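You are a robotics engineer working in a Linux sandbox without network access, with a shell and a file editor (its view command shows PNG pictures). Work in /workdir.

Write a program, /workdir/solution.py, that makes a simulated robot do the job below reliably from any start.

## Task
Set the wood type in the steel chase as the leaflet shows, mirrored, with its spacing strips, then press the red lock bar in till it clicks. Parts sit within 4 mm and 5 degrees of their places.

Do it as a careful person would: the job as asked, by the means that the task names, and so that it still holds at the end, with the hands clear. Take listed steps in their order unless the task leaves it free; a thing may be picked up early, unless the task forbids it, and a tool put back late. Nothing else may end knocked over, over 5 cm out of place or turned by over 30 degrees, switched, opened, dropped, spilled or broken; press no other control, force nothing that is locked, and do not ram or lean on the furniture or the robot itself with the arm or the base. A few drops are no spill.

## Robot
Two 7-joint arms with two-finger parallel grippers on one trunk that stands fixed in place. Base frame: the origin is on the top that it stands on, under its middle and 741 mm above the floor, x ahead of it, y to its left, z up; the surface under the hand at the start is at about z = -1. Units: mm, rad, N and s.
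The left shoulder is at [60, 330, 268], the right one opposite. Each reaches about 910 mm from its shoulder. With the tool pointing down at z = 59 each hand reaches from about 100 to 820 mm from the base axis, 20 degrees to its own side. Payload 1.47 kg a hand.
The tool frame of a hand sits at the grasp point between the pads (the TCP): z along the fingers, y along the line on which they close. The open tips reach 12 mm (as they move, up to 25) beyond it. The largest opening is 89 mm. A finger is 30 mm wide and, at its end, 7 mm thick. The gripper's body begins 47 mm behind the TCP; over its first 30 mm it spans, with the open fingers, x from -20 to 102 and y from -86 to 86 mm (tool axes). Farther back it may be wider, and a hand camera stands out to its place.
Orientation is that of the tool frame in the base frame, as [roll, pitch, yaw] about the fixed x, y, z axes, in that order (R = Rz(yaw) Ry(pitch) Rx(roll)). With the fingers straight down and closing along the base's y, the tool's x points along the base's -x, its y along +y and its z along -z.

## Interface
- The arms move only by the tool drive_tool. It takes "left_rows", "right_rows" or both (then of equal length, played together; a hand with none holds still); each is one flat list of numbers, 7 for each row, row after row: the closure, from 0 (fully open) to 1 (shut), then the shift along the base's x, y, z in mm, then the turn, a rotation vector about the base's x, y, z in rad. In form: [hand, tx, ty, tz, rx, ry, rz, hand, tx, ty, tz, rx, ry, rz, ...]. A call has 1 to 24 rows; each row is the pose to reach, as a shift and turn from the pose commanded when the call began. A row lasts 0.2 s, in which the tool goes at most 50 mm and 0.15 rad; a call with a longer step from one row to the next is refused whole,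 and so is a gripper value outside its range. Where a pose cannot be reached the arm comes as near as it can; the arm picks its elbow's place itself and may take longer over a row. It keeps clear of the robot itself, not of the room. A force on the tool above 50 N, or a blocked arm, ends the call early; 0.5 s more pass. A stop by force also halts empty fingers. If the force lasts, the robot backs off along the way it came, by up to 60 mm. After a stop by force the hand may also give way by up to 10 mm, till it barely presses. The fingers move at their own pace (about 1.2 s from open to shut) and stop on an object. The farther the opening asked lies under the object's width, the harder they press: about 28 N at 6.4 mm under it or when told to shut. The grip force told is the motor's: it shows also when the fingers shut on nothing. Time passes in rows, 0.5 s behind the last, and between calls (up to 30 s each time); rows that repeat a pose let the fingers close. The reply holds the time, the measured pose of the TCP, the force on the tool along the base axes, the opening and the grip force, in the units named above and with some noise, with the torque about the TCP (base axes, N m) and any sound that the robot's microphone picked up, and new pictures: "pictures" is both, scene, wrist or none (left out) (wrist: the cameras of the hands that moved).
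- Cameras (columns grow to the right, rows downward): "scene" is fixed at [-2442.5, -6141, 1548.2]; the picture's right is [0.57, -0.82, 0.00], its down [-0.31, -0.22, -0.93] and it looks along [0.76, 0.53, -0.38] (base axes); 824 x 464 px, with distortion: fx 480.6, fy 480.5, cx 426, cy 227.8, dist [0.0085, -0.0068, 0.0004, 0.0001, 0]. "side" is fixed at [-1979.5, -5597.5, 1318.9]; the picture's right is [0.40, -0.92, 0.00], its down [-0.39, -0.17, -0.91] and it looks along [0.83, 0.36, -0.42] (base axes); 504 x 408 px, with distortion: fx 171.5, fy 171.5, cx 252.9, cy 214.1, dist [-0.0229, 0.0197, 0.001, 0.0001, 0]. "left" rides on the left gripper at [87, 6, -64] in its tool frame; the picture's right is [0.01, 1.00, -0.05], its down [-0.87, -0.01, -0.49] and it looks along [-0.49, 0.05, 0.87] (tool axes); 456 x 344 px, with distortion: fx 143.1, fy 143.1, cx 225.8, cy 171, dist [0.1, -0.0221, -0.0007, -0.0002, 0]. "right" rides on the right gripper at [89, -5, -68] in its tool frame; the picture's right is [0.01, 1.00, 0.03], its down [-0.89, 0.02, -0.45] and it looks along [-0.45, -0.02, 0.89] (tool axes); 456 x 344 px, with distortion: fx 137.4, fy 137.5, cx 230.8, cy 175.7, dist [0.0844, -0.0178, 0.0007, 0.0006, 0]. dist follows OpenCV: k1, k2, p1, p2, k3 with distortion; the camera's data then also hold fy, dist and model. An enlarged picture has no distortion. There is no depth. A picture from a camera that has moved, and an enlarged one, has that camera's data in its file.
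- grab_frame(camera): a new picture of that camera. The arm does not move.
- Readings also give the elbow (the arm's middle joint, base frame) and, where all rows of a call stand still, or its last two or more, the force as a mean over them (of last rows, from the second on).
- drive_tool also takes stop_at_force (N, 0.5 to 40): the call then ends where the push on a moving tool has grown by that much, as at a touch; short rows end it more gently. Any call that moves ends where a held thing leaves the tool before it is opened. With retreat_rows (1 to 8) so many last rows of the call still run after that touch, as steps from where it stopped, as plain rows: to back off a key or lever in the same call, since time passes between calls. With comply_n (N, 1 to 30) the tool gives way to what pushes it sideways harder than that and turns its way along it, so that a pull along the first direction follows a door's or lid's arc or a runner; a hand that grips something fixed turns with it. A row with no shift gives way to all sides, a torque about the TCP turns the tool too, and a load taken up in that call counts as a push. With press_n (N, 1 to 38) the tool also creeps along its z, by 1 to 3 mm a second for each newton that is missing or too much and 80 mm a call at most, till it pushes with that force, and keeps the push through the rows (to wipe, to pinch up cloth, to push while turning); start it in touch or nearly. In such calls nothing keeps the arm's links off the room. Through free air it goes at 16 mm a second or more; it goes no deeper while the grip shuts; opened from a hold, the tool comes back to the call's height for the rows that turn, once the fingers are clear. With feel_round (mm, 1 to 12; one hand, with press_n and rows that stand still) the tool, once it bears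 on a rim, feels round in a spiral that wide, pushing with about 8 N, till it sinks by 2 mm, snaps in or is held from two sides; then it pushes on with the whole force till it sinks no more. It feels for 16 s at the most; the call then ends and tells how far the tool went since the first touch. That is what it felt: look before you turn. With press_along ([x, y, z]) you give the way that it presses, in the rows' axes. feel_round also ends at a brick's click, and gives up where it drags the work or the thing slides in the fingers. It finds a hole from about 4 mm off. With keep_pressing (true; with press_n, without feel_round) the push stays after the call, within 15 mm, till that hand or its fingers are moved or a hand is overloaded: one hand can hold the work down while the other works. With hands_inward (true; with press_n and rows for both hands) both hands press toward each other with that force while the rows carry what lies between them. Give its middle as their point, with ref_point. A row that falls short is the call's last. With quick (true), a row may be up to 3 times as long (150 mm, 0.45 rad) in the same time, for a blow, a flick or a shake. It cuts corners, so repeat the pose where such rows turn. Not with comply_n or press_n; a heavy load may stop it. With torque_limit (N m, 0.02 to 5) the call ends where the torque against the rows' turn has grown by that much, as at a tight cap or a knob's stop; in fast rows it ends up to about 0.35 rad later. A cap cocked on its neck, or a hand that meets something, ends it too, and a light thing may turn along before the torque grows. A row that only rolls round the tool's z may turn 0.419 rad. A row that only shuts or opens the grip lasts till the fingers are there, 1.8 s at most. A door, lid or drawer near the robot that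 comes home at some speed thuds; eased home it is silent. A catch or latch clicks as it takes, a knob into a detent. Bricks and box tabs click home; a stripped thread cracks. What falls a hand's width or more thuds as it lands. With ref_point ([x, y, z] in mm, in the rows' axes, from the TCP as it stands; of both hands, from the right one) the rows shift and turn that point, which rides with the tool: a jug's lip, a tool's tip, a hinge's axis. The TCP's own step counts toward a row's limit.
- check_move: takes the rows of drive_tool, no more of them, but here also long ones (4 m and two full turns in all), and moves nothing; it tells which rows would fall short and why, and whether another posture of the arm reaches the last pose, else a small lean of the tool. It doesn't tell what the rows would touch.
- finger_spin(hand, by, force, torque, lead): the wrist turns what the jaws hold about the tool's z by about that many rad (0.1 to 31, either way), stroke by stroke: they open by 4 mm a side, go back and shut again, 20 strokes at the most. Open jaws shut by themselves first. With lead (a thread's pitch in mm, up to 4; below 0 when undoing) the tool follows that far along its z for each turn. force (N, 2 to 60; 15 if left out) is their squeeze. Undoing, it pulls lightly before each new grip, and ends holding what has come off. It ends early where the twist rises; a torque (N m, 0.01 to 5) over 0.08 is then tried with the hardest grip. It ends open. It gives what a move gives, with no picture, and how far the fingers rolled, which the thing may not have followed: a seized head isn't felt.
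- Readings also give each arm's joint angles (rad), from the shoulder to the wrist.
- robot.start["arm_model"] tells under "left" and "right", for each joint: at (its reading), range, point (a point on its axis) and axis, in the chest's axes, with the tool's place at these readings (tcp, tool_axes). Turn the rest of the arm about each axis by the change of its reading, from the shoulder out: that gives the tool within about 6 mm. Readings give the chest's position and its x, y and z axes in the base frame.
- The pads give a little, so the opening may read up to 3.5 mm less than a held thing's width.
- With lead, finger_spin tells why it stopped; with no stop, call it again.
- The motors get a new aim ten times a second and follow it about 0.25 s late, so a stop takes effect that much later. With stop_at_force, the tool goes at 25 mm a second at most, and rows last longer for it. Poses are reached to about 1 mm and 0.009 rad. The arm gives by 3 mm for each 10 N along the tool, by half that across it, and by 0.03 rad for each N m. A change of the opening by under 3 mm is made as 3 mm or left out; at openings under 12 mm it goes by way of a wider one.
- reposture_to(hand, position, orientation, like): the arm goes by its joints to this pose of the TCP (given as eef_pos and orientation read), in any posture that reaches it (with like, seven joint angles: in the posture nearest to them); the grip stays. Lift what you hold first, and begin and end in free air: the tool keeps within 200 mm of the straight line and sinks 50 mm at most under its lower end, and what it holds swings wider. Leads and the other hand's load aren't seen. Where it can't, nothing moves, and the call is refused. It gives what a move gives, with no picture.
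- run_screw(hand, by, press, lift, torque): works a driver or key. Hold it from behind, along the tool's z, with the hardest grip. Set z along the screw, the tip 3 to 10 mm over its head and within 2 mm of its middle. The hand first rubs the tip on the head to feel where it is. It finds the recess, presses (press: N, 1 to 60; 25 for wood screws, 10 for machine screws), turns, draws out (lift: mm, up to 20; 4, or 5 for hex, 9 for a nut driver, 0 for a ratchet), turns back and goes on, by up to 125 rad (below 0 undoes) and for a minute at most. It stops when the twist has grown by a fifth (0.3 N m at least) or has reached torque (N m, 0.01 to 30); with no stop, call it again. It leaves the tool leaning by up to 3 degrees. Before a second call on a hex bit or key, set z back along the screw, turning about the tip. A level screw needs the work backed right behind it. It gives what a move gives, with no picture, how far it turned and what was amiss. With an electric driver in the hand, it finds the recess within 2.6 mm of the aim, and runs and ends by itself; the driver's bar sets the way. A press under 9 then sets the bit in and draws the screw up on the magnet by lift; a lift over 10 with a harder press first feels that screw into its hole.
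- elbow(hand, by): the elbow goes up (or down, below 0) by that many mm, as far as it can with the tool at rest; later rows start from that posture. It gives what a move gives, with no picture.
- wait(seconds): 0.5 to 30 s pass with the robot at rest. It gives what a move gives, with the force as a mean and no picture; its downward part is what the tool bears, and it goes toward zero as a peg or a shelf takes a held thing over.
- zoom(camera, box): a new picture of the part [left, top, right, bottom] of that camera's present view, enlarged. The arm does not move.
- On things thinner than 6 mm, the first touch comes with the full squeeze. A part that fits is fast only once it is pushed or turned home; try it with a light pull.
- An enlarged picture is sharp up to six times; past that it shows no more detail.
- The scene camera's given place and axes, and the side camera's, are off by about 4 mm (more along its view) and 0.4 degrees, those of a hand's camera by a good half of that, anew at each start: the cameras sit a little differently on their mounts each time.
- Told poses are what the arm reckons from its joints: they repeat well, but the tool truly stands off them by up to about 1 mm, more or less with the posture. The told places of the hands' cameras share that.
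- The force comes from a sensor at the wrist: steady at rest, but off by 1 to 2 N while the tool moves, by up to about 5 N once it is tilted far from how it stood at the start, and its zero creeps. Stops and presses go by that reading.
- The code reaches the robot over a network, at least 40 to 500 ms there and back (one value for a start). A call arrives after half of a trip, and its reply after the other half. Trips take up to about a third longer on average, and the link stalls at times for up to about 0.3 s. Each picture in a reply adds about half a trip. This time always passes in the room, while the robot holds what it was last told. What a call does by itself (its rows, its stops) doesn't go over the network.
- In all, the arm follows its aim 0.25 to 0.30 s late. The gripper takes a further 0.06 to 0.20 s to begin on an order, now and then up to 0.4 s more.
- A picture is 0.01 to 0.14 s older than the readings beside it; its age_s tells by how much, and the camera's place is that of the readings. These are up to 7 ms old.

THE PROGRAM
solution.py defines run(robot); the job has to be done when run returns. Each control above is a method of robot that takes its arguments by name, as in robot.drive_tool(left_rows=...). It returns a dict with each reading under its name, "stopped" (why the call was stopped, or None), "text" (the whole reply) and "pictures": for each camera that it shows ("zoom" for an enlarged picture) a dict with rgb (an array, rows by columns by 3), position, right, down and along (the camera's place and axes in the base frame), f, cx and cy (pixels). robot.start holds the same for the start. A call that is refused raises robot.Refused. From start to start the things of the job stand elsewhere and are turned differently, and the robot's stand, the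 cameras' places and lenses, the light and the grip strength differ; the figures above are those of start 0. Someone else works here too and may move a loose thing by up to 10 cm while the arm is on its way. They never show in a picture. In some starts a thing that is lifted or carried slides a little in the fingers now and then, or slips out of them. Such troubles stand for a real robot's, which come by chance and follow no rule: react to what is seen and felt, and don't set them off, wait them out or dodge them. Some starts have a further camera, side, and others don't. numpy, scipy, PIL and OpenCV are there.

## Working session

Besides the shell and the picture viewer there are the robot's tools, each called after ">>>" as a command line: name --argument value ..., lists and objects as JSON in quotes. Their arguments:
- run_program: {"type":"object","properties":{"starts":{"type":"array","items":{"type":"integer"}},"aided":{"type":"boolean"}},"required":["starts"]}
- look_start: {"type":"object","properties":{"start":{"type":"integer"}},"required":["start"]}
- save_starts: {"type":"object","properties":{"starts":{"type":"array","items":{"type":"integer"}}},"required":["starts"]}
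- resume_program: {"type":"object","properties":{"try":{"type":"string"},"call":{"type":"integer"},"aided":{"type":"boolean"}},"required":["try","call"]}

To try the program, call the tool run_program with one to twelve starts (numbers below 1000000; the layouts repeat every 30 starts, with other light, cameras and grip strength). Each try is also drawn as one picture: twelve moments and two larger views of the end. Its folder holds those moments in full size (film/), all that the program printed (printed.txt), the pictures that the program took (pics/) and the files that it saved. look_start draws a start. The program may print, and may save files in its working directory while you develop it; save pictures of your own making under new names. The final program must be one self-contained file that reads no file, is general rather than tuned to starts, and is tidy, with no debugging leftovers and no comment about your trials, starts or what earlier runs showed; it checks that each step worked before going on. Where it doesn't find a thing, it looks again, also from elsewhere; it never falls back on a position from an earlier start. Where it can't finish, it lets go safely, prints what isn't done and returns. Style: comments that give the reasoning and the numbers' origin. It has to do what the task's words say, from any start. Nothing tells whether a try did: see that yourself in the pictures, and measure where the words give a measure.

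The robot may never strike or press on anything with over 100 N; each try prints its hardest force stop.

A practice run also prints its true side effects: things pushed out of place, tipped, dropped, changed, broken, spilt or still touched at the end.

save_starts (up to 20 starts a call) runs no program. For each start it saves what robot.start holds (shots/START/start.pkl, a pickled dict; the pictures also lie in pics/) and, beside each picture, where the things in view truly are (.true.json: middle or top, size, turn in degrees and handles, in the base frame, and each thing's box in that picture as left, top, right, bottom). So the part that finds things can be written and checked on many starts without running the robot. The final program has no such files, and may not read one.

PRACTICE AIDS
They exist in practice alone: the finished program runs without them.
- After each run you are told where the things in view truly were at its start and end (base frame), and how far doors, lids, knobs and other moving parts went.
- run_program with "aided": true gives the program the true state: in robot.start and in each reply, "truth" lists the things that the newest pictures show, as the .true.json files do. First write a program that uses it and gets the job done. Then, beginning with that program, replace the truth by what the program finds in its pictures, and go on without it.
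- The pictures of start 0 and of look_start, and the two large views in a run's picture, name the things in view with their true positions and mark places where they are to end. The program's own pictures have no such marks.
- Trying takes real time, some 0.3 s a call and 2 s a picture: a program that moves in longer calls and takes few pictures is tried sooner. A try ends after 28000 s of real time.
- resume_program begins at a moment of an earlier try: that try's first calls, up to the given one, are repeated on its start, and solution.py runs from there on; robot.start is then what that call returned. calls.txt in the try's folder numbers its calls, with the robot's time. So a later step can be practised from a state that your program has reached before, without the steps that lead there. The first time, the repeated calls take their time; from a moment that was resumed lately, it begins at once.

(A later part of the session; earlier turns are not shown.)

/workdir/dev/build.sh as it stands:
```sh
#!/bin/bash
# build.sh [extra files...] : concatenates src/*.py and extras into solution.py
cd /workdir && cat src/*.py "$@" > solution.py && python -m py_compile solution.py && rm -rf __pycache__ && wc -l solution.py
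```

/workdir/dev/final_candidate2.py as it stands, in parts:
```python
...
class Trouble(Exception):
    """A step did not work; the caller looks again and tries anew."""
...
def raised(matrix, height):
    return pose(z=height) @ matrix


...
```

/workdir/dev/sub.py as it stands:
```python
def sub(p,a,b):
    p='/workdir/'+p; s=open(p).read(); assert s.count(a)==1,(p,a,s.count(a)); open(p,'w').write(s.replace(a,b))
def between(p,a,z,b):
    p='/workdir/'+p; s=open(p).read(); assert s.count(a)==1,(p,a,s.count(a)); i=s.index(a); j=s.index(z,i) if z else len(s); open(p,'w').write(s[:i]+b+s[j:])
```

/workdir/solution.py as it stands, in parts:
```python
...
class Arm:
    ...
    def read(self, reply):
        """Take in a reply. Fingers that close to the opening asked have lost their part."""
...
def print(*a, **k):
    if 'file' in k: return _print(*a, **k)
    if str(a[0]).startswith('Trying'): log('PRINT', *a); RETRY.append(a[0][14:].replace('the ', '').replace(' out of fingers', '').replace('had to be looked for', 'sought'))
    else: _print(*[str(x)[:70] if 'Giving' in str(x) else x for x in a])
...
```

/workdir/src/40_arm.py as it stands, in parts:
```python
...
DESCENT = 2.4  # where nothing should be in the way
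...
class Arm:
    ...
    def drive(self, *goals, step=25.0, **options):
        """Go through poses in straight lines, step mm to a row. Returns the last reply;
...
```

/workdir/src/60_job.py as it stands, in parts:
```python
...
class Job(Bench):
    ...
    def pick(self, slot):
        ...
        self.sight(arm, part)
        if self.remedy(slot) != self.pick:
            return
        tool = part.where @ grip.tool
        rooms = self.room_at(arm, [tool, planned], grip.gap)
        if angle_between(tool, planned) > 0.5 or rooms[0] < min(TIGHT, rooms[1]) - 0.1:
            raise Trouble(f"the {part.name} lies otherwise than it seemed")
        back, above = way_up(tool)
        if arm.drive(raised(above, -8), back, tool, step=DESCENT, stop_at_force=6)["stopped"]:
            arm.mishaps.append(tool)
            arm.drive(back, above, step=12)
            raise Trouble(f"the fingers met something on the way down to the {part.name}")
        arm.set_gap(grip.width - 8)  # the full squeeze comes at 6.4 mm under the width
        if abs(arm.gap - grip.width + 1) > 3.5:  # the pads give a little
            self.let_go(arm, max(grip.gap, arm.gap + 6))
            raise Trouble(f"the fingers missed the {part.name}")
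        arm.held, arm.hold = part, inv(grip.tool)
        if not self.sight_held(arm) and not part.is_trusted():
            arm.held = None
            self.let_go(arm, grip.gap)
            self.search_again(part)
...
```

```bash
cd /workdir; W=170 dev/lg 050_start4149 175 196; echo ...; W=170 dev/lg 050_start4149 324 350 | grep -v REFUSED; echo; W=170 dev/lg 050_start4086 440 460; echo;  W=200 dev/lg 050_start4117 | sed -n '/\] lock/,$p' | head -14
```

```text
[175 368] sight l R [315.94 2.58 0.35] [1. 0. -1625.] score 0.99 weak 0.99 seen 1.00 err [-0.06 -0.42 0.85] -0.1deg tilt 0 MISFIT [0.51 -0.3 0.41 0.59 0.06]
[175 368] pick R
[175 368] grip left tilt 0.0 width 42 gap 55 [0.5 0. 13.5]
[177 374] . drive l 2 [176. -233.6 75. ] F [-0.8 -0.3 -0.2] gap 55.3 
[178 374] sight l R [176.3 -233.35 -4.04] [0. 1. -524.] score 0.99 weak 0.99 seen 1.00 err [0.31 -0.36 0.46] -0.0deg tilt 0 
[179 380] . drive l 19 [176.9 -233.2 38.5] F [-1. -0.3 -0.3] gap 55.3 
[180 382] . drive l 2 [177.6 -235.4 42.3] F [-0.4 -0.8 4.9] gap 34.4 
[181 385] . drive l 2 [177.2 -235.4 43.1] F [-0.9 -0.1 -0.3] gap 55.3 
[181 385] TROUBLE pick the left arm fell short of a pose
[181 385] PRINT Trying again: the left arm fell short of a pose.
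[181 385] pick R
[181 385] grip left tilt 0.0 width 42 gap 55 [0.5 0. 13.5]
[182 387] . drive l 6 [176.8 -232.8 81. ] F [-0.9 -0.3 -0.4] gap 55.3 
[186 396] sight l R [176.58 -233.68 -4.04] [-0. -1. -528.] score 1.00 weak 1.00 seen 1.00 err [0.58 -0.67 0.46] -0.2deg tilt 0 
[187 401] . drive l 19 [177.1 -233.6 39.2] F [-0.9 -0.4 -0.4] gap 55.3 
[188 404] . drive l 2 [177.6 -235. 42.6] F [-0.5 -0.7 3.6] gap 34.4 
[188 404] TROUBLE pick the left arm fell short of a pose
[188 404] PRINT Trying again: the left arm fell short of a pose.
[188 404] pick R
[188 404] grip left tilt 0.0 width 32.0 gap 38.0 [0. 0. 6.]
[189 406] . drive l 6 [177.3 -234.2 81.8] F [-0.9 -0.3 -0.4] gap 34.4 
[193 418] . drive l 2 [176.9 -233.3 68.6] F [-0.9 -0.3 -0.4] gap 38.4 
[194 418] sight l R [176.06 -232.1 -3.87] [-1. 0. -524.] score 0.99 weak 0.99 seen 1.00 err [0.06 -0.1 0.63] -0.0deg tilt 0 
[195 423] . drive l 19 [176.3 -231.7 26.5] F [-0.8 -0.3 -0.5] gap 38.4 
[196 425] . drive l 2 [176.3 -231.7 26.8] F [-0.7 -0.4 -0.4] gap 31.9 
...
[328 702] . drive l 2 [181.8 308.8 72. ] F [-0.9 -0.1 -0.5] gap 55.3 
[329 702] sight l E [158.23 324.1 -4.17] [0. -0. -628.] score 0.91 weak 0.62 seen 0.62 err [0.23 0.1 0.33] -1.0deg tilt 0 
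[330 707] . drive l 21 [176.6 311.1 43.8] F [-1. -0.3 -0.7] gap 55.3 
[330 707] TROUBLE pick the left arm fell short of a pose
[330 707] PRINT Trying again: the left arm fell short of a pose.
[330 707] pick E
[330 707] grip left tilt 0.75 width 24.0 gap 37.0 [0 0 6]
[331 709] . drive l 2 [176.7 311. 43.9] F [-0.9 -0.1 -0.7] gap 37.2 
[332 711] . drive l 6 [187.7 302.8 85.6] F [-1. -0.1 -0.7] gap 37.2 
[338 718] TROUBLE pick the left arm has no clear way
[338 718] PRINT Trying again: the left arm has no clear way.
[338 718] pick E
[338 718] grip left tilt 0.75 width 24.0 gap 37.0 [0 0 6]
[342 722] TROUBLE pick the left arm has no clear way
[342 722] PRINT Trying again: the left arm has no clear way.
[342 722] pick E
[342 722] grip right tilt 0.9 width 42.0 gap 55.0 [0 0 6]
[342 722] park left

[440 753] sight r E [216.55 171.24 4.25] [-0. 0. -1609.] score 1.00 weak 1.00 seen 1.00 err [-0.45 0.24 0.75] -0.2deg tilt 0 MISFIT [0.35 -0.37 0.07 0.09 0.25]
[440 753] pick E
[440 753] grip right tilt 0.6 width 24.0 gap 37.0 [0 0 6]
[441 754] . drive r 2 [217.4 166.9 84.4] F [-0.3 -0.4 -0.1] gap 36.9 
[445 758] sight r E [154.41 -302.09 0.05] [0. 0. 2578.] score 0.90 weak 0.18 seen 0.63 err [0.41 -0.08 0.55] 0.7deg tilt 0 
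[446 762] . drive r 21 [167. -282.3 48.3] F [0.3 -0.7 0. ] gap 36.9 
[446 762] TROUBLE pick the right arm fell short of a pose
[446 762] PRINT Trying again: the right arm fell short of a pose.
[446 762] pick E
[446 762] grip right tilt 0.75 width 42.0 gap 55.0 [0 0 6]
[447 764] . drive r 6 [174.9 -270.5 90.5] F [0.1 -0.6 0. ] gap 36.9 
[450 768] . drive r 2 [182.8 -319.6 75.8] F [-1.3 0. 0. ] gap 54.9 
[451 768] sight r E [154.13 -302.02 0.11] [-0. 0. 2575.] score 0.86 weak 0.54 seen 0.31 err [0.13 -0.02 0.61] 0.5deg tilt 0 
[452 772] . drive r 22 [183. -319.8 52.3] F [-1.3 -0.2 0.2] gap 54.9 
[452 772] TROUBLE pick the right arm fell short of a pose
[452 772] PRINT Trying again: the right arm fell short of a pose.
[452 772] pick E
[452 772] grip left tilt 1.05 width 24.0 gap 37.0 [0 0 6]
[453 774] . drive l 2 [-364. 680.9 344.8] F [-0.1 1.2 -0.8] gap 36.9 
[453 774] park right

[427 738] lock
[428 740] . drive r 2 [241.5 175.3 85.6] F [0.3 0.1 0.7] gap 0.0 
[430 742] sight r chase [308.98 168.5 -1.97] [3. 7. -1830.] score 0.89 weak 0.53 seen 0.87 err [0.99 0.45 1.03] -0.9deg tilt 0 
[431 746] . drive r 16 [241.8 174.5 52.9] F [0.2 -0.1 0.5] gap 0.0 
[432 749] . drive r 19 [241.8 174.3 47.7] F [0.4 0. 1.2] gap 0.0 stopped in row 14: the force
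[433 753] . drive r 15 [241.8 174.7 46.3] F [-6.8 -19.5 39.1] gap 0.0 heard: snap
[434 756] . drive r 8 [242.2 174. 82.8] F [0.2 0. 0.4] gap 0.0 
[434 756] stand_down
[434 756] park right
[440 768] real 1038 cpu 55
```

```bash
cd /workdir; grep -h "heard: snap" runs/0[345]*/log.txt | sed -E 's/.*F \[/[/' | tr -s ' ' | cut -c1-24 | tr '\n' ' ' | cut -c1-1800; echo; cat runs/050_start4117/printed.txt | head; grep -n "stopped" runs/050_start4117/log.txt | grep -v "the force *$" | cut -c1-220 | head -5
```

```text
[-12.1 -12.4 37.1] gap 0 [-5.6 11.8 38.4] gap 0.0 [ -4.6 -15.9 38.6] gap 0 [-4.3 11.7 37.1] gap 0.0 [ -7. -16.8 38.5] gap 0. [ -5.9 -14.2 36.1] gap 0 [ -2. -13.9 36.3] gap 0. [-8.9 14.6 37.1] gap 0.0 [-4.3 14.1 35.6] gap 0.0 [-10.4 -13.9 38.7] gap 0 [ -9.2 -14.3 37.9] gap 0 [-11.3 12.4 39.3] gap 0. [ -8.4 -14.9 38. ] gap 0 [-2.7 -9.2 37. ] gap 0.0 [-11.6 -10.7 37.7] gap 0 [-7.1 12.9 37.9] gap 0.0 [ -8.7 -18.4 38.3] gap 0 [-16.4 -6.7 39.7] gap 0. [-12.4 1. 38.2] gap 0.0  [-16.1 -3.7 39.2] gap 0. [-5.3 10.5 35.5] gap 0.0 [-10.3 2.5 37.3] gap 0.0 [-7.1 19.3 37.4] gap 0.0 [-13. 10.2 37.9] gap 0.0 [-11.3 -0.5 37.9] gap 0. [-13.8 6. 38.5] gap 0.0  [-13.8 9.1 38.3] gap 0.0 [-12.7 1. 40.1] gap 0.0  [-4.2 20.6 38.7] gap 0.0 [-11.7 5.4 37.4] gap 0.0 [-6.5 8.2 37.8] gap 0.0  [-10. 5. 40.3] gap 0.0 h [-4. 20.1 38.8] gap 0.0  [ 0.1 -3.7 6.9] gap 0.0  [ -6.5 -22.4 38. ] gap 0 [ -1.8 -13.2 35.4] gap 0 [-13.3 9.6 38.1] gap 0.0 [-4.8 20.7 38.8] gap 0.0 [ -6.1 -24.1 39.3] gap 0 [-4.2 22.1 37.6] gap 0.0 [-5.5 18.4 36.9] gap 0.0 [ -6.1 -21.3 38.3] gap 0 [-6.5 18.3 38.2] gap 0.0 [-11.1 -17.8 37.9] gap 0 [ -8.1 -15.9 38.3] gap 0 [ -6.5 -18.8 38. ] gap 0 [ -6.2 -19.2 36.9] gap 0 [ -5.1 -20.1 37.9] gap 0 [ -6.8 -19.5 39.1] gap 0 [-8.3 15.5 37.6] gap 0.0 [-6.2 15.9 39.3] gap 0.0 [-3.2 19.2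 37.3] gap 0.0 [ -9.2 -17.3 39.5] gap 0 

The forme is set, and the lock bar has clicked.
R:
set 14 real 1038 cpu 55
62:[ 93   165]   . drive l 24 [308.8 167.7  26.1] F [-0.4 -0.8  0.1] gap 5.1 stopped in row 11: the force on the tool passed its limit at 50 N (the readings are from after the stop)
```

```bash
cd /workdir; W=220 dev/lg 050_start4117 52 100 | cut -c1-200; grep -l "passed its limit" runs/*/log.txt; grep -h "passed its limit" runs/0[2345]*/log.txt | cut -c1-160 | head
```

```text
[54 58] recognised; missing []
[55 91] . drive r 2 [231.7 8.8 345.3] F [0. 0.2 0.1] gap 0.0 
[67 112] . drive r 18 [308.6 169.2 35.4] F [0. 0.3 0. ] gap 0.0 
[68 115] . drive r 11 [308.6 168.6 30.8] F [0. 0.1 0.2] gap 0.0 
[69 119] . drive r 24 [308.5 168.8 25.5] F [-0.1 -0.1 0.5] gap 0.0 stopped in row 15: the force
[70 120] . wait r 0 [308.6 168.9 25.5] F [0. 0.1 0.2] gap 0.0 
[71 121] . drive r 3 [308.8 168.8 77.3] F [0.1 0.3 -0.2] gap 0.0 
[71 121] CAL right table -2.76 [0.46 1.32 -1.18] [-4. -0. 8.]
[72 124] . drive l 2 [-363.5 681.1 344.6] F [0.2 -0.4 0. ] gap 0.0 
[72 124] park right
[91 159] . drive l 18 [309. 167.2 35.4] F [0. -0.3 0.2] gap 0.0 
[92 162] . drive l 11 [309.1 167.3 30. ] F [0. -0.5 0.1] gap 0.0 
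[93 165] . drive l 24 [308.8 167.7 26.1] F [-0.4 -0.8 0.1] gap 5.1 stopped in row 11: the force on the tool passed its limit at 50 N (the readings are from after the stop)
[94 166] . wait l 0 [308.7 167.5 25.8] F [0.1 -0.6 0.5] gap 0.0 
[95 167] . drive l 3 [308.4 167.5 76.8] F [0. 0. -0.2] gap 0.0 
[95 167] CAL left table -2.46 [1.21 2.54 3.03] [5. -0. -5.]
[95 167] pick green strip
[95 167] grip left tilt 0.0 width 20 gap 33 [0 0 3]
[98 174] . drive l 2 [281. 632. 67.9] F [0.5 -0.5 0. ] gap 32.9 
[99 174] sight l green strip [281.87 631.41 -2.51] [1. -0. 2675.] score 1.00 weak 1.00 seen 0.93 err [-0.13 0.41 0.49] 0.3deg tilt 0 
[100 179] . drive l 19 [281.9 631.1 26. ] F [0.2 -0.2 0. ] gap 32.9 
runs/015_start12/log.txt
runs/015_start7/log.txt
runs/018_start1/log.txt
runs/020_start9/log.txt
runs/021_start18/log.txt
runs/021_start23/log.txt
runs/022_start0/log.txt
runs/030_start38/log.txt
runs/030_start40/log.txt
runs/036_start110/log.txt
runs/050_start4117/log.txt
[135   204]   . drive l 24 [295.4 139.7  25.8] F [0.3 1.6 3.9] gap 7.2 stopped in row 6: the force on the tool passed its limit at 50 N (the readings are from a
[107   190]   . drive l 17 [351.4 118.6  19.6] F [ 0.4 -0.6  0.1] gap 0.0 stopped in row 8: the force on the tool passed its limit at 50 N (the readings are fro
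[107   190] SPIKE 0 stopped in row 8 (left hand): the force on the tool passed its limit at 50 N (the readings are from after the stop); the commanded pose is n
[176   294]   . drive l 17 [349.9 124.8  19.8] F [ 0.3 -0.6  0.5] gap 3.5 stopped in row 9: the force on the tool passed its limit at 50 N (the readings are fro
[176   294] SPIKE 4 stopped in row 9 (left hand): the force on the tool passed its limit at 50 N (the readings are from after the stop); the commanded pose is n
[905  1482]    . drive r 2 [ 367.8 -274.7   45.5] F [ 0.3 -0.2  0.3] gap 18.4 stopped in row 2: the force on the tool passed its limit at 50 N (the readings are
[ 65   126]   . drive r 24 [ 279.4 -152.9   27.8] F [-0.4 -0.1  0. ] gap 3.5 stopped in row 21: the force on the tool passed its limit at 50 N (the readings are
[139   201]   . drive l 24 [289.4 172.8  27.1] F [-0.1  0.2  0. ] gap 0.0 stopped in row 24: the force on the tool passed its limit at 50 N (the readings are fr
[ 85   155]   . drive l 24 [276.4 148.8  25.4] F [0.1 0.2 0.8] gap 0.0 stopped in row 24: the force on the tool passed its limit at 50 N (the readings are from 
[572   961]    . drive l 2 [291.2 169.4  44.5] F [0.  0.6 0.4] gap 18.4 stopped in row 2: the force on the tool passed its limit at 50 N (the readings are from 
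```

```bash
cd /workdir; cat dev/touch.py | head -40; grep -h "passed its limit" runs/01*/log.txt | cut -c1-140; grep -c SPIKE runs/022_*/log.txt runs/023_*/log.txt
```

```text
# experiment: how often does a touch of the bed give a force spike, by the opening of the fingers
_ready = Job.make_ready
def _ready_new(self):
    _ready(self); arm = self.busy; rng = np.random.default_rng(1); tally = {}
    for gap in (0, 4, 20):
        arm.set_gap(gap); tally[gap] = 0
        base = arm.aim.copy(); base[2, 3] = arm.table + BED + tip_reach(gap)
        arm.drive(raised(base, 8), step=10)
        for i in range(14):
            tool = pose(*rng.uniform(-5, 5, 2), rng.uniform(2.5, 3.5)) @ base
            arm.drive(tool, step=6)
            r = arm.drive(raised(tool, -8), step=FEELING, stop_at_force=3)
            if 'limit' in str(r['stopped']): tally[gap] += 1; log('SPIKE', gap, r['stopped'], r.get('stops so far'))
            arm.drive(raised(tool, 2), step=6)
        arm.drive(raised(base, 50))
    print('spikes', tally)
Job.make_ready = _ready_new
[ 65   108]   . drive r 23 [ 276.8 -132.9   27.4] F [-0.4 -0.4  1.7] gap 0.0 stopped in row 13: the force on the tool passed its limit at 50
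[ 84   131]   . drive l 23 [307.8 168.3  26.9] F [0.2 0.1 0.3] gap 0.0 stopped in row 13: the force on the tool passed its limit at 50 N (th
[ 65   136]   . drive r 24 [ 257.2 -138.8   20.6] F [ 0.2 -0.1  0. ] gap 1.6 stopped in row 24: the force on the tool passed its limit at 50
runs/022_start0/log.txt:0
runs/022_start15/log.txt:0
runs/022_start22/log.txt:0
runs/022_start24/log.txt:0
runs/023_start0/log.txt:0
runs/023_start15/log.txt:0
runs/023_start25/log.txt:0
runs/023_start26/log.txt:0
```

```bash
cd /workdir; ls runs/050_start4117 runs/018_start1 | grep -v round; grep -h SPIKE runs/0*/log.txt | cut -c1-420; grep -h "spikes" runs/*/printed.txt; grep -ih "hardest" runs/*/*.txt | sort | uniq -c | head
```

```text
runs/018_start1:
calls.txt
film
film.png
log.txt
pics
printed.txt
solution.py

runs/050_start4117:
calls.txt
film
film.png
log.txt
pics
printed.txt
solution.py
start.pkl
[107   190] SPIKE 0 stopped in row 8 (left hand): the force on the tool passed its limit at 50 N (the readings are from after the stop); the commanded pose is now the measured one 1, the hardest at 50 N
[176   294] SPIKE 4 stopped in row 9 (left hand): the force on the tool passed its limit at 50 N (the readings are from after the stop); the commanded pose is now the measured one 2, the hardest at 50 N
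spikes {0: 0, 4: 0, 20: 0}
spikes {0: 0, 4: 0, 20: 0}
spikes {0: 0, 4: 0, 20: 0}
spikes {0: 0, 4: 0, 20: 0}
spikes {0: 1, 4: 1, 20: 0}
spikes {0: 0, 4: 0, 20: 0}
spikes {0: 0, 4: 0, 20: 0}
spikes {0: 0, 4: 0, 20: 0}
      1 [ 66   109]   . wait r 0 [ 276.6 -133.    27.4] F [0.  0.3 0.3] gap 0.0 stops so far: 1, the hardest at 50 N
      1 [ 67   110]   . drive r 3 [ 275.7 -133.6   86.1] F [-0.3 -0.1 -0.1] gap 0.0 stops so far: 1, the hardest at 50 N
      1 [ 68   112]    . repos r 0 [ 378.6 -375.7  172.9] F [-0.2 -0.1 -0.2] gap 0.0 stops so far: 1, the hardest at 50 N
      1 [ 69   114]    . repos r 0 [ 242.9 -628.8  258.5] F [-0.6 -0.1  0. ] gap 0.0 stops so far: 1, the hardest at 50 N
      1 [ 70   117]    . repos r 0 [ -62.3 -690.   344.4] F [-0.5  0.   0. ] gap 0.0 stops so far: 1, the hardest at 50 N
      1 [ 71   120]   . repos l 0 [284.6 655.8 279.7] F [ 0.  -0.6  0.4] gap 88.8 stops so far: 1, the hardest at 50 N
      1 [ 72   122]   . repos l 0 [471.  341.9 215. ] F [ 0.3 -0.3  0.3] gap 88.8 stops so far: 1, the hardest at 50 N
      1 [ 73   125]   . repos l 0 [324.6  -5.9 150.4] F [ 0.2 -0.4  0. ] gap 88.8 stops so far: 1, the hardest at 50 N
      1 [ 75   128]   . repos l 0 [ 238.5 -141.9   70.3] F [ 0.  -0.7  0.2] gap 88.8 stops so far: 1, the hardest at 50 N
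      1 [ 77   132]   . repos l 0 [ 242.9 -140.   150.2] F [ 0.  -0.3  0.1] gap 88.8 stops so far: 1, the hardest at 50 N
```

```bash
cd /workdir/dev; cat > /tmp/e.py <<'EOF'
from sub import *
sub('src/60_job.py','''        if arm.drive(raised(above, -8), back, tool, step=DESCENT, stop_at_force=6)["stopped"]:
            arm.mishaps.append(tool)
            arm.drive(back, above, step=12)
            raise Trouble(f"the fingers met something on the way down to the {part.name}")
''','''        met = arm.drive(raised(above, -8), back, tool, step=DESCENT, stop_at_force=6)["stopped"]
        if met or arm.tool[2, 3] > tool[2, 3] + 3:  # near itself, the robot stays short without a touch
            arm.mishaps += [tool] * (1 if met else 4)
            arm.drive(back, above, step=12)
            raise Trouble(f"the fingers did not get down to the {part.name}")
''')
EOF
PYTHONPATH=.:$PYTHONPATH python /tmp/e.py; cd /workdir; dev/build.sh dev/spy.py
```

```text
2057 solution.py
```

>>> run_program --starts '[75,135,105,82,112,142,4149]' --aided true

```text
start 75: the program ran to its end; ended at 825 s after 484 calls; force stops 0; side effects: none; picture: runs/051_start75/film.png
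truly, at the start (base frame, mm): steel chase middle [337.0, -155.0, 5.0], turned -47.0 degrees; green spacing strip middle [668.0, -380.0, 3.0], turned -148.0 degrees; wood letter c middle [505.0, -110.0, 9.0], turned -17.0 degrees; wood letter k middle [593.0, -390.0, 9.0], turned 125.0 degrees; lock bar middle [496.0, -516.0, 8.0], turned -107.0 degrees; leaflet middle [509.0, 125.0, 130.0], turned -47.0 degrees; wood letter t middle [598.0, -289.0, 9.0], turned -42.0 degrees; proof pad middle [834.0, -262.0, 3.0], turned -63.0 degrees; wood letter a middle [406.0, -302.0, 9.0], turned -44.0 degrees; red poster ink tin middle [326.0, 365.0, 27.0], turned -23.0 degrees
truly, at the end (base frame, mm): steel chase middle [338.0, -155.0, 5.0], turned -47.0 degrees; green spacing strip middle [284.0, -96.0, 7.0], turned -47.0 degrees; brown spacing strip middle [346.0, -160.0, 7.0], turned -47.0 degrees; brown spacing strip middle [392.0, -119.0, 7.0], turned 133.0 degrees; wood letter c middle [414.0, -188.0, 13.0], turned -47.0 degrees; wood letter u middle [393.0, -166.0, 13.0], turned -47.0 degrees; wood letter r middle [350.0, -119.0, 13.0], turned -47.0 degrees; wood letter r middle [372.0, -143.0, 13.0], turned -47.0 degrees; wood letter y middle [327.0, -94.0, 13.0], turned -47.0 degrees; wood letter w middle [362.0, -223.0, 13.0], turned -47.0 degrees; wood letter e middle [322.0, -180.0, 13.0], turned -47.0 degrees; wood letter e middle [339.0, -198.0, 13.0], turned -47.0 degrees; wood letter k middle [303.0, -159.0, 13.0], turned -47.0 degrees; star block middle [280.0, -135.0, 13.0], turned -47.0 degrees; lock bar middle [298.0, -205.0, 12.0], turned -47.0 degrees
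The forme is set, and the lock bar has clicked.
R:
set 14 real 1033 cpu 47

start 135: the program ran to its end; ended at 921 s after 467 calls; force stops 0; side effects: none; picture: runs/051_start135/film.png
truly, at the start (base frame, mm): steel chase middle [337.0, -155.0, 6.0], turned -47.0 degrees; green spacing strip middle [668.0, -380.0, 4.0], turned -148.0 degrees; wood letter c middle [505.0, -110.0, 10.0], turned -17.0 degrees; wood letter r middle [277.0, 85.0, 10.0], turned 74.0 degrees; wood letter y middle [218.0, -272.0, 10.0], turned 52.0 degrees; wood letter k middle [593.0, -390.0, 10.0], turned 125.0 degrees; star block middle [261.0, 4.0, 10.0], turned -152.0 degrees; lock bar middle [496.0, -516.0, 8.0], turned -107.0 degrees; leaflet middle [509.0, 125.0, 131.0], turned -47.0 degrees; wood letter a middle [406.0, -302.0, 10.0], turned -44.0 degrees; wood letter t middle [598.0, -289.0, 10.0], turned -42.0 degrees
truly, at the end (base frame, mm): steel chase middle [338.0, -155.0, 6.0], turned -47.0 degrees; green spacing strip middle [284.0, -96.0, 8.0], turned -47.0 degrees; brown spacing strip middle [346.0, -160.0, 8.0], turned -47.0 degrees; brown spacing strip middle [392.0, -119.0, 8.0], turned 133.0 degrees; wood letter c middle [414.0, -188.0, 14.0], turned -47.0 degrees; wood letter u middle [393.0, -166.0, 14.0], turned -47.0 degrees; wood letter r middle [350.0, -119.0, 14.0], turned -47.0 degrees; wood letter r middle [372.0, -143.0, 14.0], turned -47.0 degrees; wood letter y middle [327.0, -94.0, 14.0], turned -47.0 degrees; wood letter w middle [362.0, -223.0, 14.0], turned -47.0 degrees; wood letter e middle [322.0, -180.0, 14.0], turned -47.0 degrees; wood letter e middle [338.0, -198.0, 14.0], turned -47.0 degrees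; wood letter k middle [303.0, -159.0, 14.0], turned -47.0 degrees; star block middle [280.0, -135.0, 14.0], turned 133.0 degrees; lock bar middle [298.0, -205.0, 13.0], turned -47.0 degrees
The forme is set, and the lock bar has clicked.
R:
set 14 real 1145 cpu 45

start 105: the program ran to its end; ended at 875 s after 429 calls; force stops 0; side effects: none; picture: runs/051_start105/film.png
truly, at the start (base frame, mm): steel chase middle [329.0, -49.0, -1.0], turned -92.0 degrees; green spacing strip middle [404.0, -441.0, -3.0], turned 167.0 degrees; brown spacing strip middle [254.0, 446.0, -3.0], turned -55.0 degrees; brown spacing strip middle [406.0, 295.0, -3.0], turned -87.0 degrees; wood letter c middle [479.0, -135.0, 3.0], turned -62.0 degrees; wood letter u middle [227.0, 161.0, 3.0], turned -124.0 degrees; wood letter r middle [456.0, 164.0, 3.0], turned 29.0 degrees; wood letter y middle [162.0, -47.0, 3.0], turned 7.0 degrees; wood letter w middle [168.0, 217.0, 3.0], turned 174.0 degrees; wood letter e middle [138.0, 85.0, 3.0], turned -51.0 degrees; wood letter e middle [329.0, 263.0, 3.0], turned -150.0 degrees; wood letter k middle [344.0, -395.0, 3.0], turned 80.0 degrees; star block middle [388.0, 118.0, 3.0], turned 163.0 degrees; leaflet middle [648.0, 28.0, 124.0], turned -92.0 degrees; wood letter a middle [273.0, -201.0, 3.0], turned -89.0 degrees; wood letter t middle [419.0, -327.0, 3.0], turned -87.0 degrees
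truly, at the end (base frame, mm): steel chase middle [329.0, -49.0, -1.0], turned -92.0 degrees; green spacing strip middle [333.0, 31.0, 1.0], turned -92.0 degrees; brown spacing strip middle [331.0, -58.0, 1.0], turned 88.0 degrees; brown spacing strip middle [393.0, -62.0, 1.0], turned 88.0 degrees; wood letter c middle [360.0, -125.0, 7.0], turned -92.0 degrees; wood letter u middle [361.0, -95.0, 7.0], turned -92.0 degrees; wood letter r middle [363.0, -32.0, 7.0], turned -92.0 degrees; wood letter r middle [362.0, -64.0, 7.0], turned -92.0 degrees; wood letter y middle [365.0, 2.0, 7.0], turned -92.0 degrees; wood letter w middle [298.0, -114.0, 7.0], turned -92.0 degrees; wood letter e middle [300.0, -56.0, 7.0], turned -92.0 degrees; wood letter e middle [299.0, -80.0, 7.0], turned -92.0 degrees; wood letter k middle [302.0, -27.0, 7.0], turned -92.0 degrees; star block middle [303.0, 6.0, 7.0], turned 88.0 degrees; lock bar middle [266.0, -56.0, 6.0], turned -93.0 degrees
The forme is set, and the lock bar has clicked.
R:
set 14 real 1052 cpu 40

start 82: the program ran to its end; ended at 854 s after 441 calls; force stops 0; side effects: none; picture: runs/051_start82/film.png
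truly, at the start (base frame, mm): steel chase middle [373.0, -119.0, 0.0], turned -83.0 degrees; green spacing strip middle [455.0, -330.0, -2.0], turned -156.0 degrees; brown spacing strip middle [468.0, 116.0, -2.0], turned 92.0 degrees; brown spacing strip middle [377.0, 336.0, -2.0], turned 109.0 degrees; wood letter c middle [257.0, -419.0, 4.0], turned -94.0 degrees; wood letter u middle [204.0, -492.0, 4.0], turned 73.0 degrees; wood letter r middle [183.0, -20.0, 4.0], turned -72.0 degrees; wood letter y middle [213.0, -124.0, 4.0], turned -29.0 degrees; wood letter w middle [250.0, 194.0, 4.0], turned 42.0 degrees; wood letter e middle [362.0, 182.0, 4.0], turned -145.0 degrees; wood letter e middle [280.0, 89.0, 4.0], turned -129.0 degrees; wood letter k middle [225.0, -343.0, 4.0], turned 111.0 degrees; star block middle [343.0, 31.0, 4.0], turned 162.0 degrees; lock bar middle [503.0, -609.0, 3.0], turned 36.0 degrees; wood letter a middle [364.0, -287.0, 4.0], turned -115.0 degrees; wood letter t middle [427.0, -397.0, 4.0], turned -93.0 degrees
truly, at the end (base frame, mm): steel chase middle [373.0, -119.0, 0.0], turned -83.0 degrees; green spacing strip middle [364.0, -40.0, 2.0], turned -83.0 degrees; brown spacing strip middle [439.0, -122.0, 2.0], turned 97.0 degrees; brown spacing strip middle [377.0, -128.0, 2.0], turned -83.0 degrees; wood letter c middle [416.0, -190.0, 8.0], turned -83.0 degrees; wood letter u middle [412.0, -160.0, 8.0], turned -83.0 degrees; wood letter r middle [405.0, -97.0, 8.0], turned -83.0 degrees; wood letter r middle [409.0, -129.0, 8.0], turned -83.0 degrees; wood letter y middle [401.0, -64.0, 8.0], turned -83.0 degrees; wood letter w middle [353.0, -188.0, 8.0], turned -83.0 degrees; wood letter e middle [349.0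, -154.0, 8.0], turned -83.0 degrees; wood letter e middle [346.0, -130.0, 8.0], turned -83.0 degrees; wood letter k middle [343.0, -102.0, 8.0], turned -83.0 degrees; star block middle [339.0, -69.0, 8.0], turned 97.0 degrees; lock bar middle [313.0, -136.0, 7.0], turned -83.0 degrees
The forme is set, and the lock bar has clicked.
R: left arm has no clear way.
set 14 real 1061 cpu 45

start 112: the program ran to its end; ended at 985 s after 498 calls; force stops 0; side effects: none; picture: runs/051_start112/film.png
truly, at the start (base frame, mm): steel chase middle [373.0, -119.0, 2.0], turned -83.0 degrees; green spacing strip middle [455.0, -330.0, 0.0], turned -156.0 degrees; brown spacing strip middle [468.0, 116.0, 0.0], turned 92.0 degrees; brown spacing strip middle [377.0, 336.0, 0.0], turned 109.0 degrees; wood letter c middle [257.0, -419.0, 6.0], turned -94.0 degrees; wood letter u middle [204.0, -492.0, 6.0], turned 73.0 degrees; wood letter r middle [183.0, -20.0, 6.0], turned -72.0 degrees; wood letter y middle [213.0, -124.0, 6.0], turned -29.0 degrees; wood letter w middle [250.0, 194.0, 6.0], turned 42.0 degrees; wood letter e middle [362.0, 182.0, 6.0], turned -145.0 degrees; wood letter e middle [280.0, 89.0, 6.0], turned -129.0 degrees; wood letter k middle [225.0, -343.0, 6.0], turned 111.0 degrees; star block middle [343.0, 31.0, 6.0], turned 162.0 degrees; lock bar middle [503.0, -609.0, 5.0], turned 36.0 degrees; wood letter a middle [364.0, -287.0, 6.0], turned -115.0 degrees; red poster ink tin middle [588.0, 333.0, 24.0], turned -51.0 degrees
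truly, at the end (base frame, mm): steel chase middle [373.0, -119.0, 2.0], turned -83.0 degrees; green spacing strip middle [364.0, -40.0, 4.0], turned -83.0 degrees; brown spacing strip middle [439.0, -121.0, 4.0], turned 97.0 degrees; brown spacing strip middle [377.0, -128.0, 4.0], turned -83.0 degrees; wood letter c middle [416.0, -190.0, 10.0], turned -83.0 degrees; wood letter u middle [412.0, -160.0, 10.0], turned -83.0 degrees; wood letter r middle [405.0, -97.0, 10.0], turned -83.0 degrees; wood letter r middle [409.0, -129.0, 10.0], turned -83.0 degrees; wood letter y middle [401.0, -63.0, 10.0], turned -83.0 degrees; wood letter w middle [353.0, -189.0, 10.0], turned -84.0 degrees; wood letter e middle [349.0, -154.0, 10.0], turned -83.0 degrees; wood letter e middle [346.0, -130.0, 10.0], turned -83.0 degrees; wood letter k middle [343.0, -102.0, 10.0], turned -83.0 degrees; star block middle [339.0, -69.0, 10.0], turned 97.0 degrees; lock bar middle [313.0, -136.0, 9.0], turned -84.0 degrees
The forme is set, and the lock bar has clicked.
R: brown strip slipped. star sought. W slipped.
set 14 real 1213 cpu 52

start 142: the program ran to its end; ended at 807 s after 443 calls; force stops 0; side effects: none; picture: runs/051_start142/film.png
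truly, at the start (base frame, mm): steel chase middle [373.0, -119.0, -2.0], turned -83.0 degrees; green spacing strip middle [455.0, -330.0, -4.0], turned -156.0 degrees; brown spacing strip middle [468.0, 116.0, -4.0], turned 92.0 degrees; brown spacing strip middle [377.0, 336.0, -4.0], turned 109.0 degrees; wood letter r middle [183.0, -20.0, 2.0], turned -72.0 degrees; wood letter y middle [213.0, -124.0, 2.0], turned -29.0 degrees; wood letter w middle [250.0, 194.0, 2.0], turned 42.0 degrees; wood letter e middle [362.0, 182.0, 2.0], turned -145.0 degrees; wood letter e middle [280.0, 89.0, 2.0], turned -129.0 degrees; star block middle [343.0, 31.0, 2.0], turned 162.0 degrees; lock bar middle [503.0, -609.0, 1.0], turned 36.0 degrees; wood letter a middle [364.0, -287.0, 2.0], turned -115.0 degrees; wood letter t middle [427.0, -397.0, 2.0], turned -93.0 degrees; leaflet middle [643.0, -77.0, 123.0], turned -83.0 degrees; red poster ink tin middle [588.0, 333.0, 20.0], turned -51.0 degrees; proof pad middle [706.0, -475.0, -4.0], turned -114.0 degrees
truly, at the end (base frame, mm): steel chase middle [373.0, -119.0, -2.0], turned -83.0 degrees; green spacing strip middle [364.0, -40.0, 0.0], turned -83.0 degrees; brown spacing strip middle [439.0, -122.0, 0.0], turned -83.0 degrees; brown spacing strip middle [377.0, -128.0, 0.0], turned -83.0 degrees; wood letter c middle [416.0, -190.0, 6.0], turned -83.0 degrees; wood letter u middle [412.0, -160.0, 6.0], turned -83.0 degrees; wood letter r middle [405.0, -97.0, 6.0], turned -83.0 degrees; wood letter r middle [409.0, -129.0, 6.0], turned -83.0 degrees; wood letter y middle [401.0, -64.0, 6.0], turned -83.0 degrees; wood letter w middle [353.0, -188.0, 6.0], turned -83.0 degrees; wood letter e middle [349.0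, -154.0, 6.0], turned -83.0 degrees; wood letter e middle [346.0, -130.0, 6.0], turned -83.0 degrees; wood letter k middle [343.0, -102.0, 6.0], turned -83.0 degrees; star block middle [339.0, -69.0, 6.0], turned 97.0 degrees; lock bar middle [313.0, -136.0, 5.0], turned -84.0 degrees
The forme is set, and the lock bar has clicked.
R: left arm has no clear way. lock bar lies otherwise than it seemed.
set 14 real 1021 cpu 47

start 4149: the program ran to its end; ended at 1201 s after 573 calls; force stops 0; side effects: none; picture: runs/051_start4149/film.png
truly, at the start (base frame, mm): steel chase middle [282.0, -12.0, 3.0], turned -94.0 degrees; green spacing strip middle [316.0, 426.0, 1.0], turned 84.0 degrees; brown spacing strip middle [404.0, 227.0, 1.0], turned 31.0 degrees; brown spacing strip middle [315.0, -525.0, 1.0], turned -167.0 degrees; wood letter c middle [156.0, 137.0, 7.0], turned -131.0 degrees; wood letter u middle [252.0, 169.0, 7.0], turned 16.0 degrees; wood letter r middle [160.0, -144.0, 7.0], turned 21.0 degrees; wood letter r middle [176.0, -233.0, 7.0], turned -30.0 degrees; wood letter y middle [428.0, -71.0, 7.0], turned 72.0 degrees; wood letter w middle [383.0, 330.0, 7.0], turned -13.0 degrees; wood letter e middle [158.0, 324.0, 7.0], turned -35.0 degrees; wood letter e middle [492.0, 418.0, 7.0], turned 60.0 degrees; wood letter k middle [311.0, 246.0, 7.0], turned -174.0 degrees; star block middle [418.0, -341.0, 7.0], turned -22.0 degrees; lock bar middle [263.0, -365.0, 6.0], turned -7.0 degrees; wood letter t middle [350.0, -266.0, 7.0], turned -112.0 degrees
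truly, at the end (base frame, mm): steel chase middle [282.0, -12.0, 3.0], turned -94.0 degrees; green spacing strip middle [287.0, 67.0, 5.0], turned -94.0 degrees; brown spacing strip middle [346.0, -27.0, 5.0], turned 86.0 degrees; brown spacing strip middle [284.0, -23.0, 5.0], turned -94.0 degrees; wood letter c middle [311.0, -89.0, 11.0], turned -94.0 degrees; wood letter u middle [312.0, -60.0, 11.0], turned -94.0 degrees; wood letter r middle [316.0, 3.0, 11.0], turned -94.0 degrees; wood letter r middle [314.0, -29.0, 11.0], turned -94.0 degrees; wood letter y middle [319.0, 37.0, 11.0], turned -94.0 degrees; wood letter w middle [249.0, -77.0, 11.0], turned -93.0 degrees; wood letter e middle [253.0, -19.0, 11.0], turned -94.0 degrees; wood letter e middle [251.0, -43.0, 11.0], turned -94.0 degrees; wood letter k middle [255.0, 10.0, 11.0], turned -94.0 degrees; star block middle [257.0, 43.0, 11.0], turned -94.0 degrees; lock bar middle [219.0, -19.0, 10.0], turned -94.0 degrees
The forme is set, and the lock bar has clicked.
R: brown strip slipped. Y slipped. fingers did not get down to R.x2 left arm fell short of a pose. left arm has no clear way.x2
set 14 real 1391 cpu 52
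```

```bash
cd /workdir; dev/build.sh; awk 'length>120' solution.py; python - <<'EOF'
import ast,re,collections
src=open('solution.py').read(); t=ast.parse(src)
words=collections.Counter(re.findall(r'[A-Za-z_]\w*',src))
names=set()
for n in ast.walk(t):
    if isinstance(n,(ast.FunctionDef,ast.ClassDef)): names.add(n.name)
    if isinstance(n,ast.Name) and isinstance(n.ctx,ast.Store): names.add(n.id)
    if isinstance(n,ast.Attribute) and isinstance(n.ctx,ast.Store): names.add(n.attr)
    if isinstance(n,ast.arg): names.add(n.arg)
print('used once:',[n for n in names if words[n]<2])
EOF
grep -n -i "truth\|open(\|pickle\|trial\|debug\|earlier run\|TODO" solution.py; grep -n "print(" solution.py; cp solution.py dev/final_candidate3.py
```

```text
1954 solution.py
used once: []
1886:                print(f"Trying again: {trouble}.")
1947:        print("The forme is set, and the lock bar has clicked.")
1952:        print(f"Giving up: {reason}. Still to do: {', '.join(undone)}.")
```

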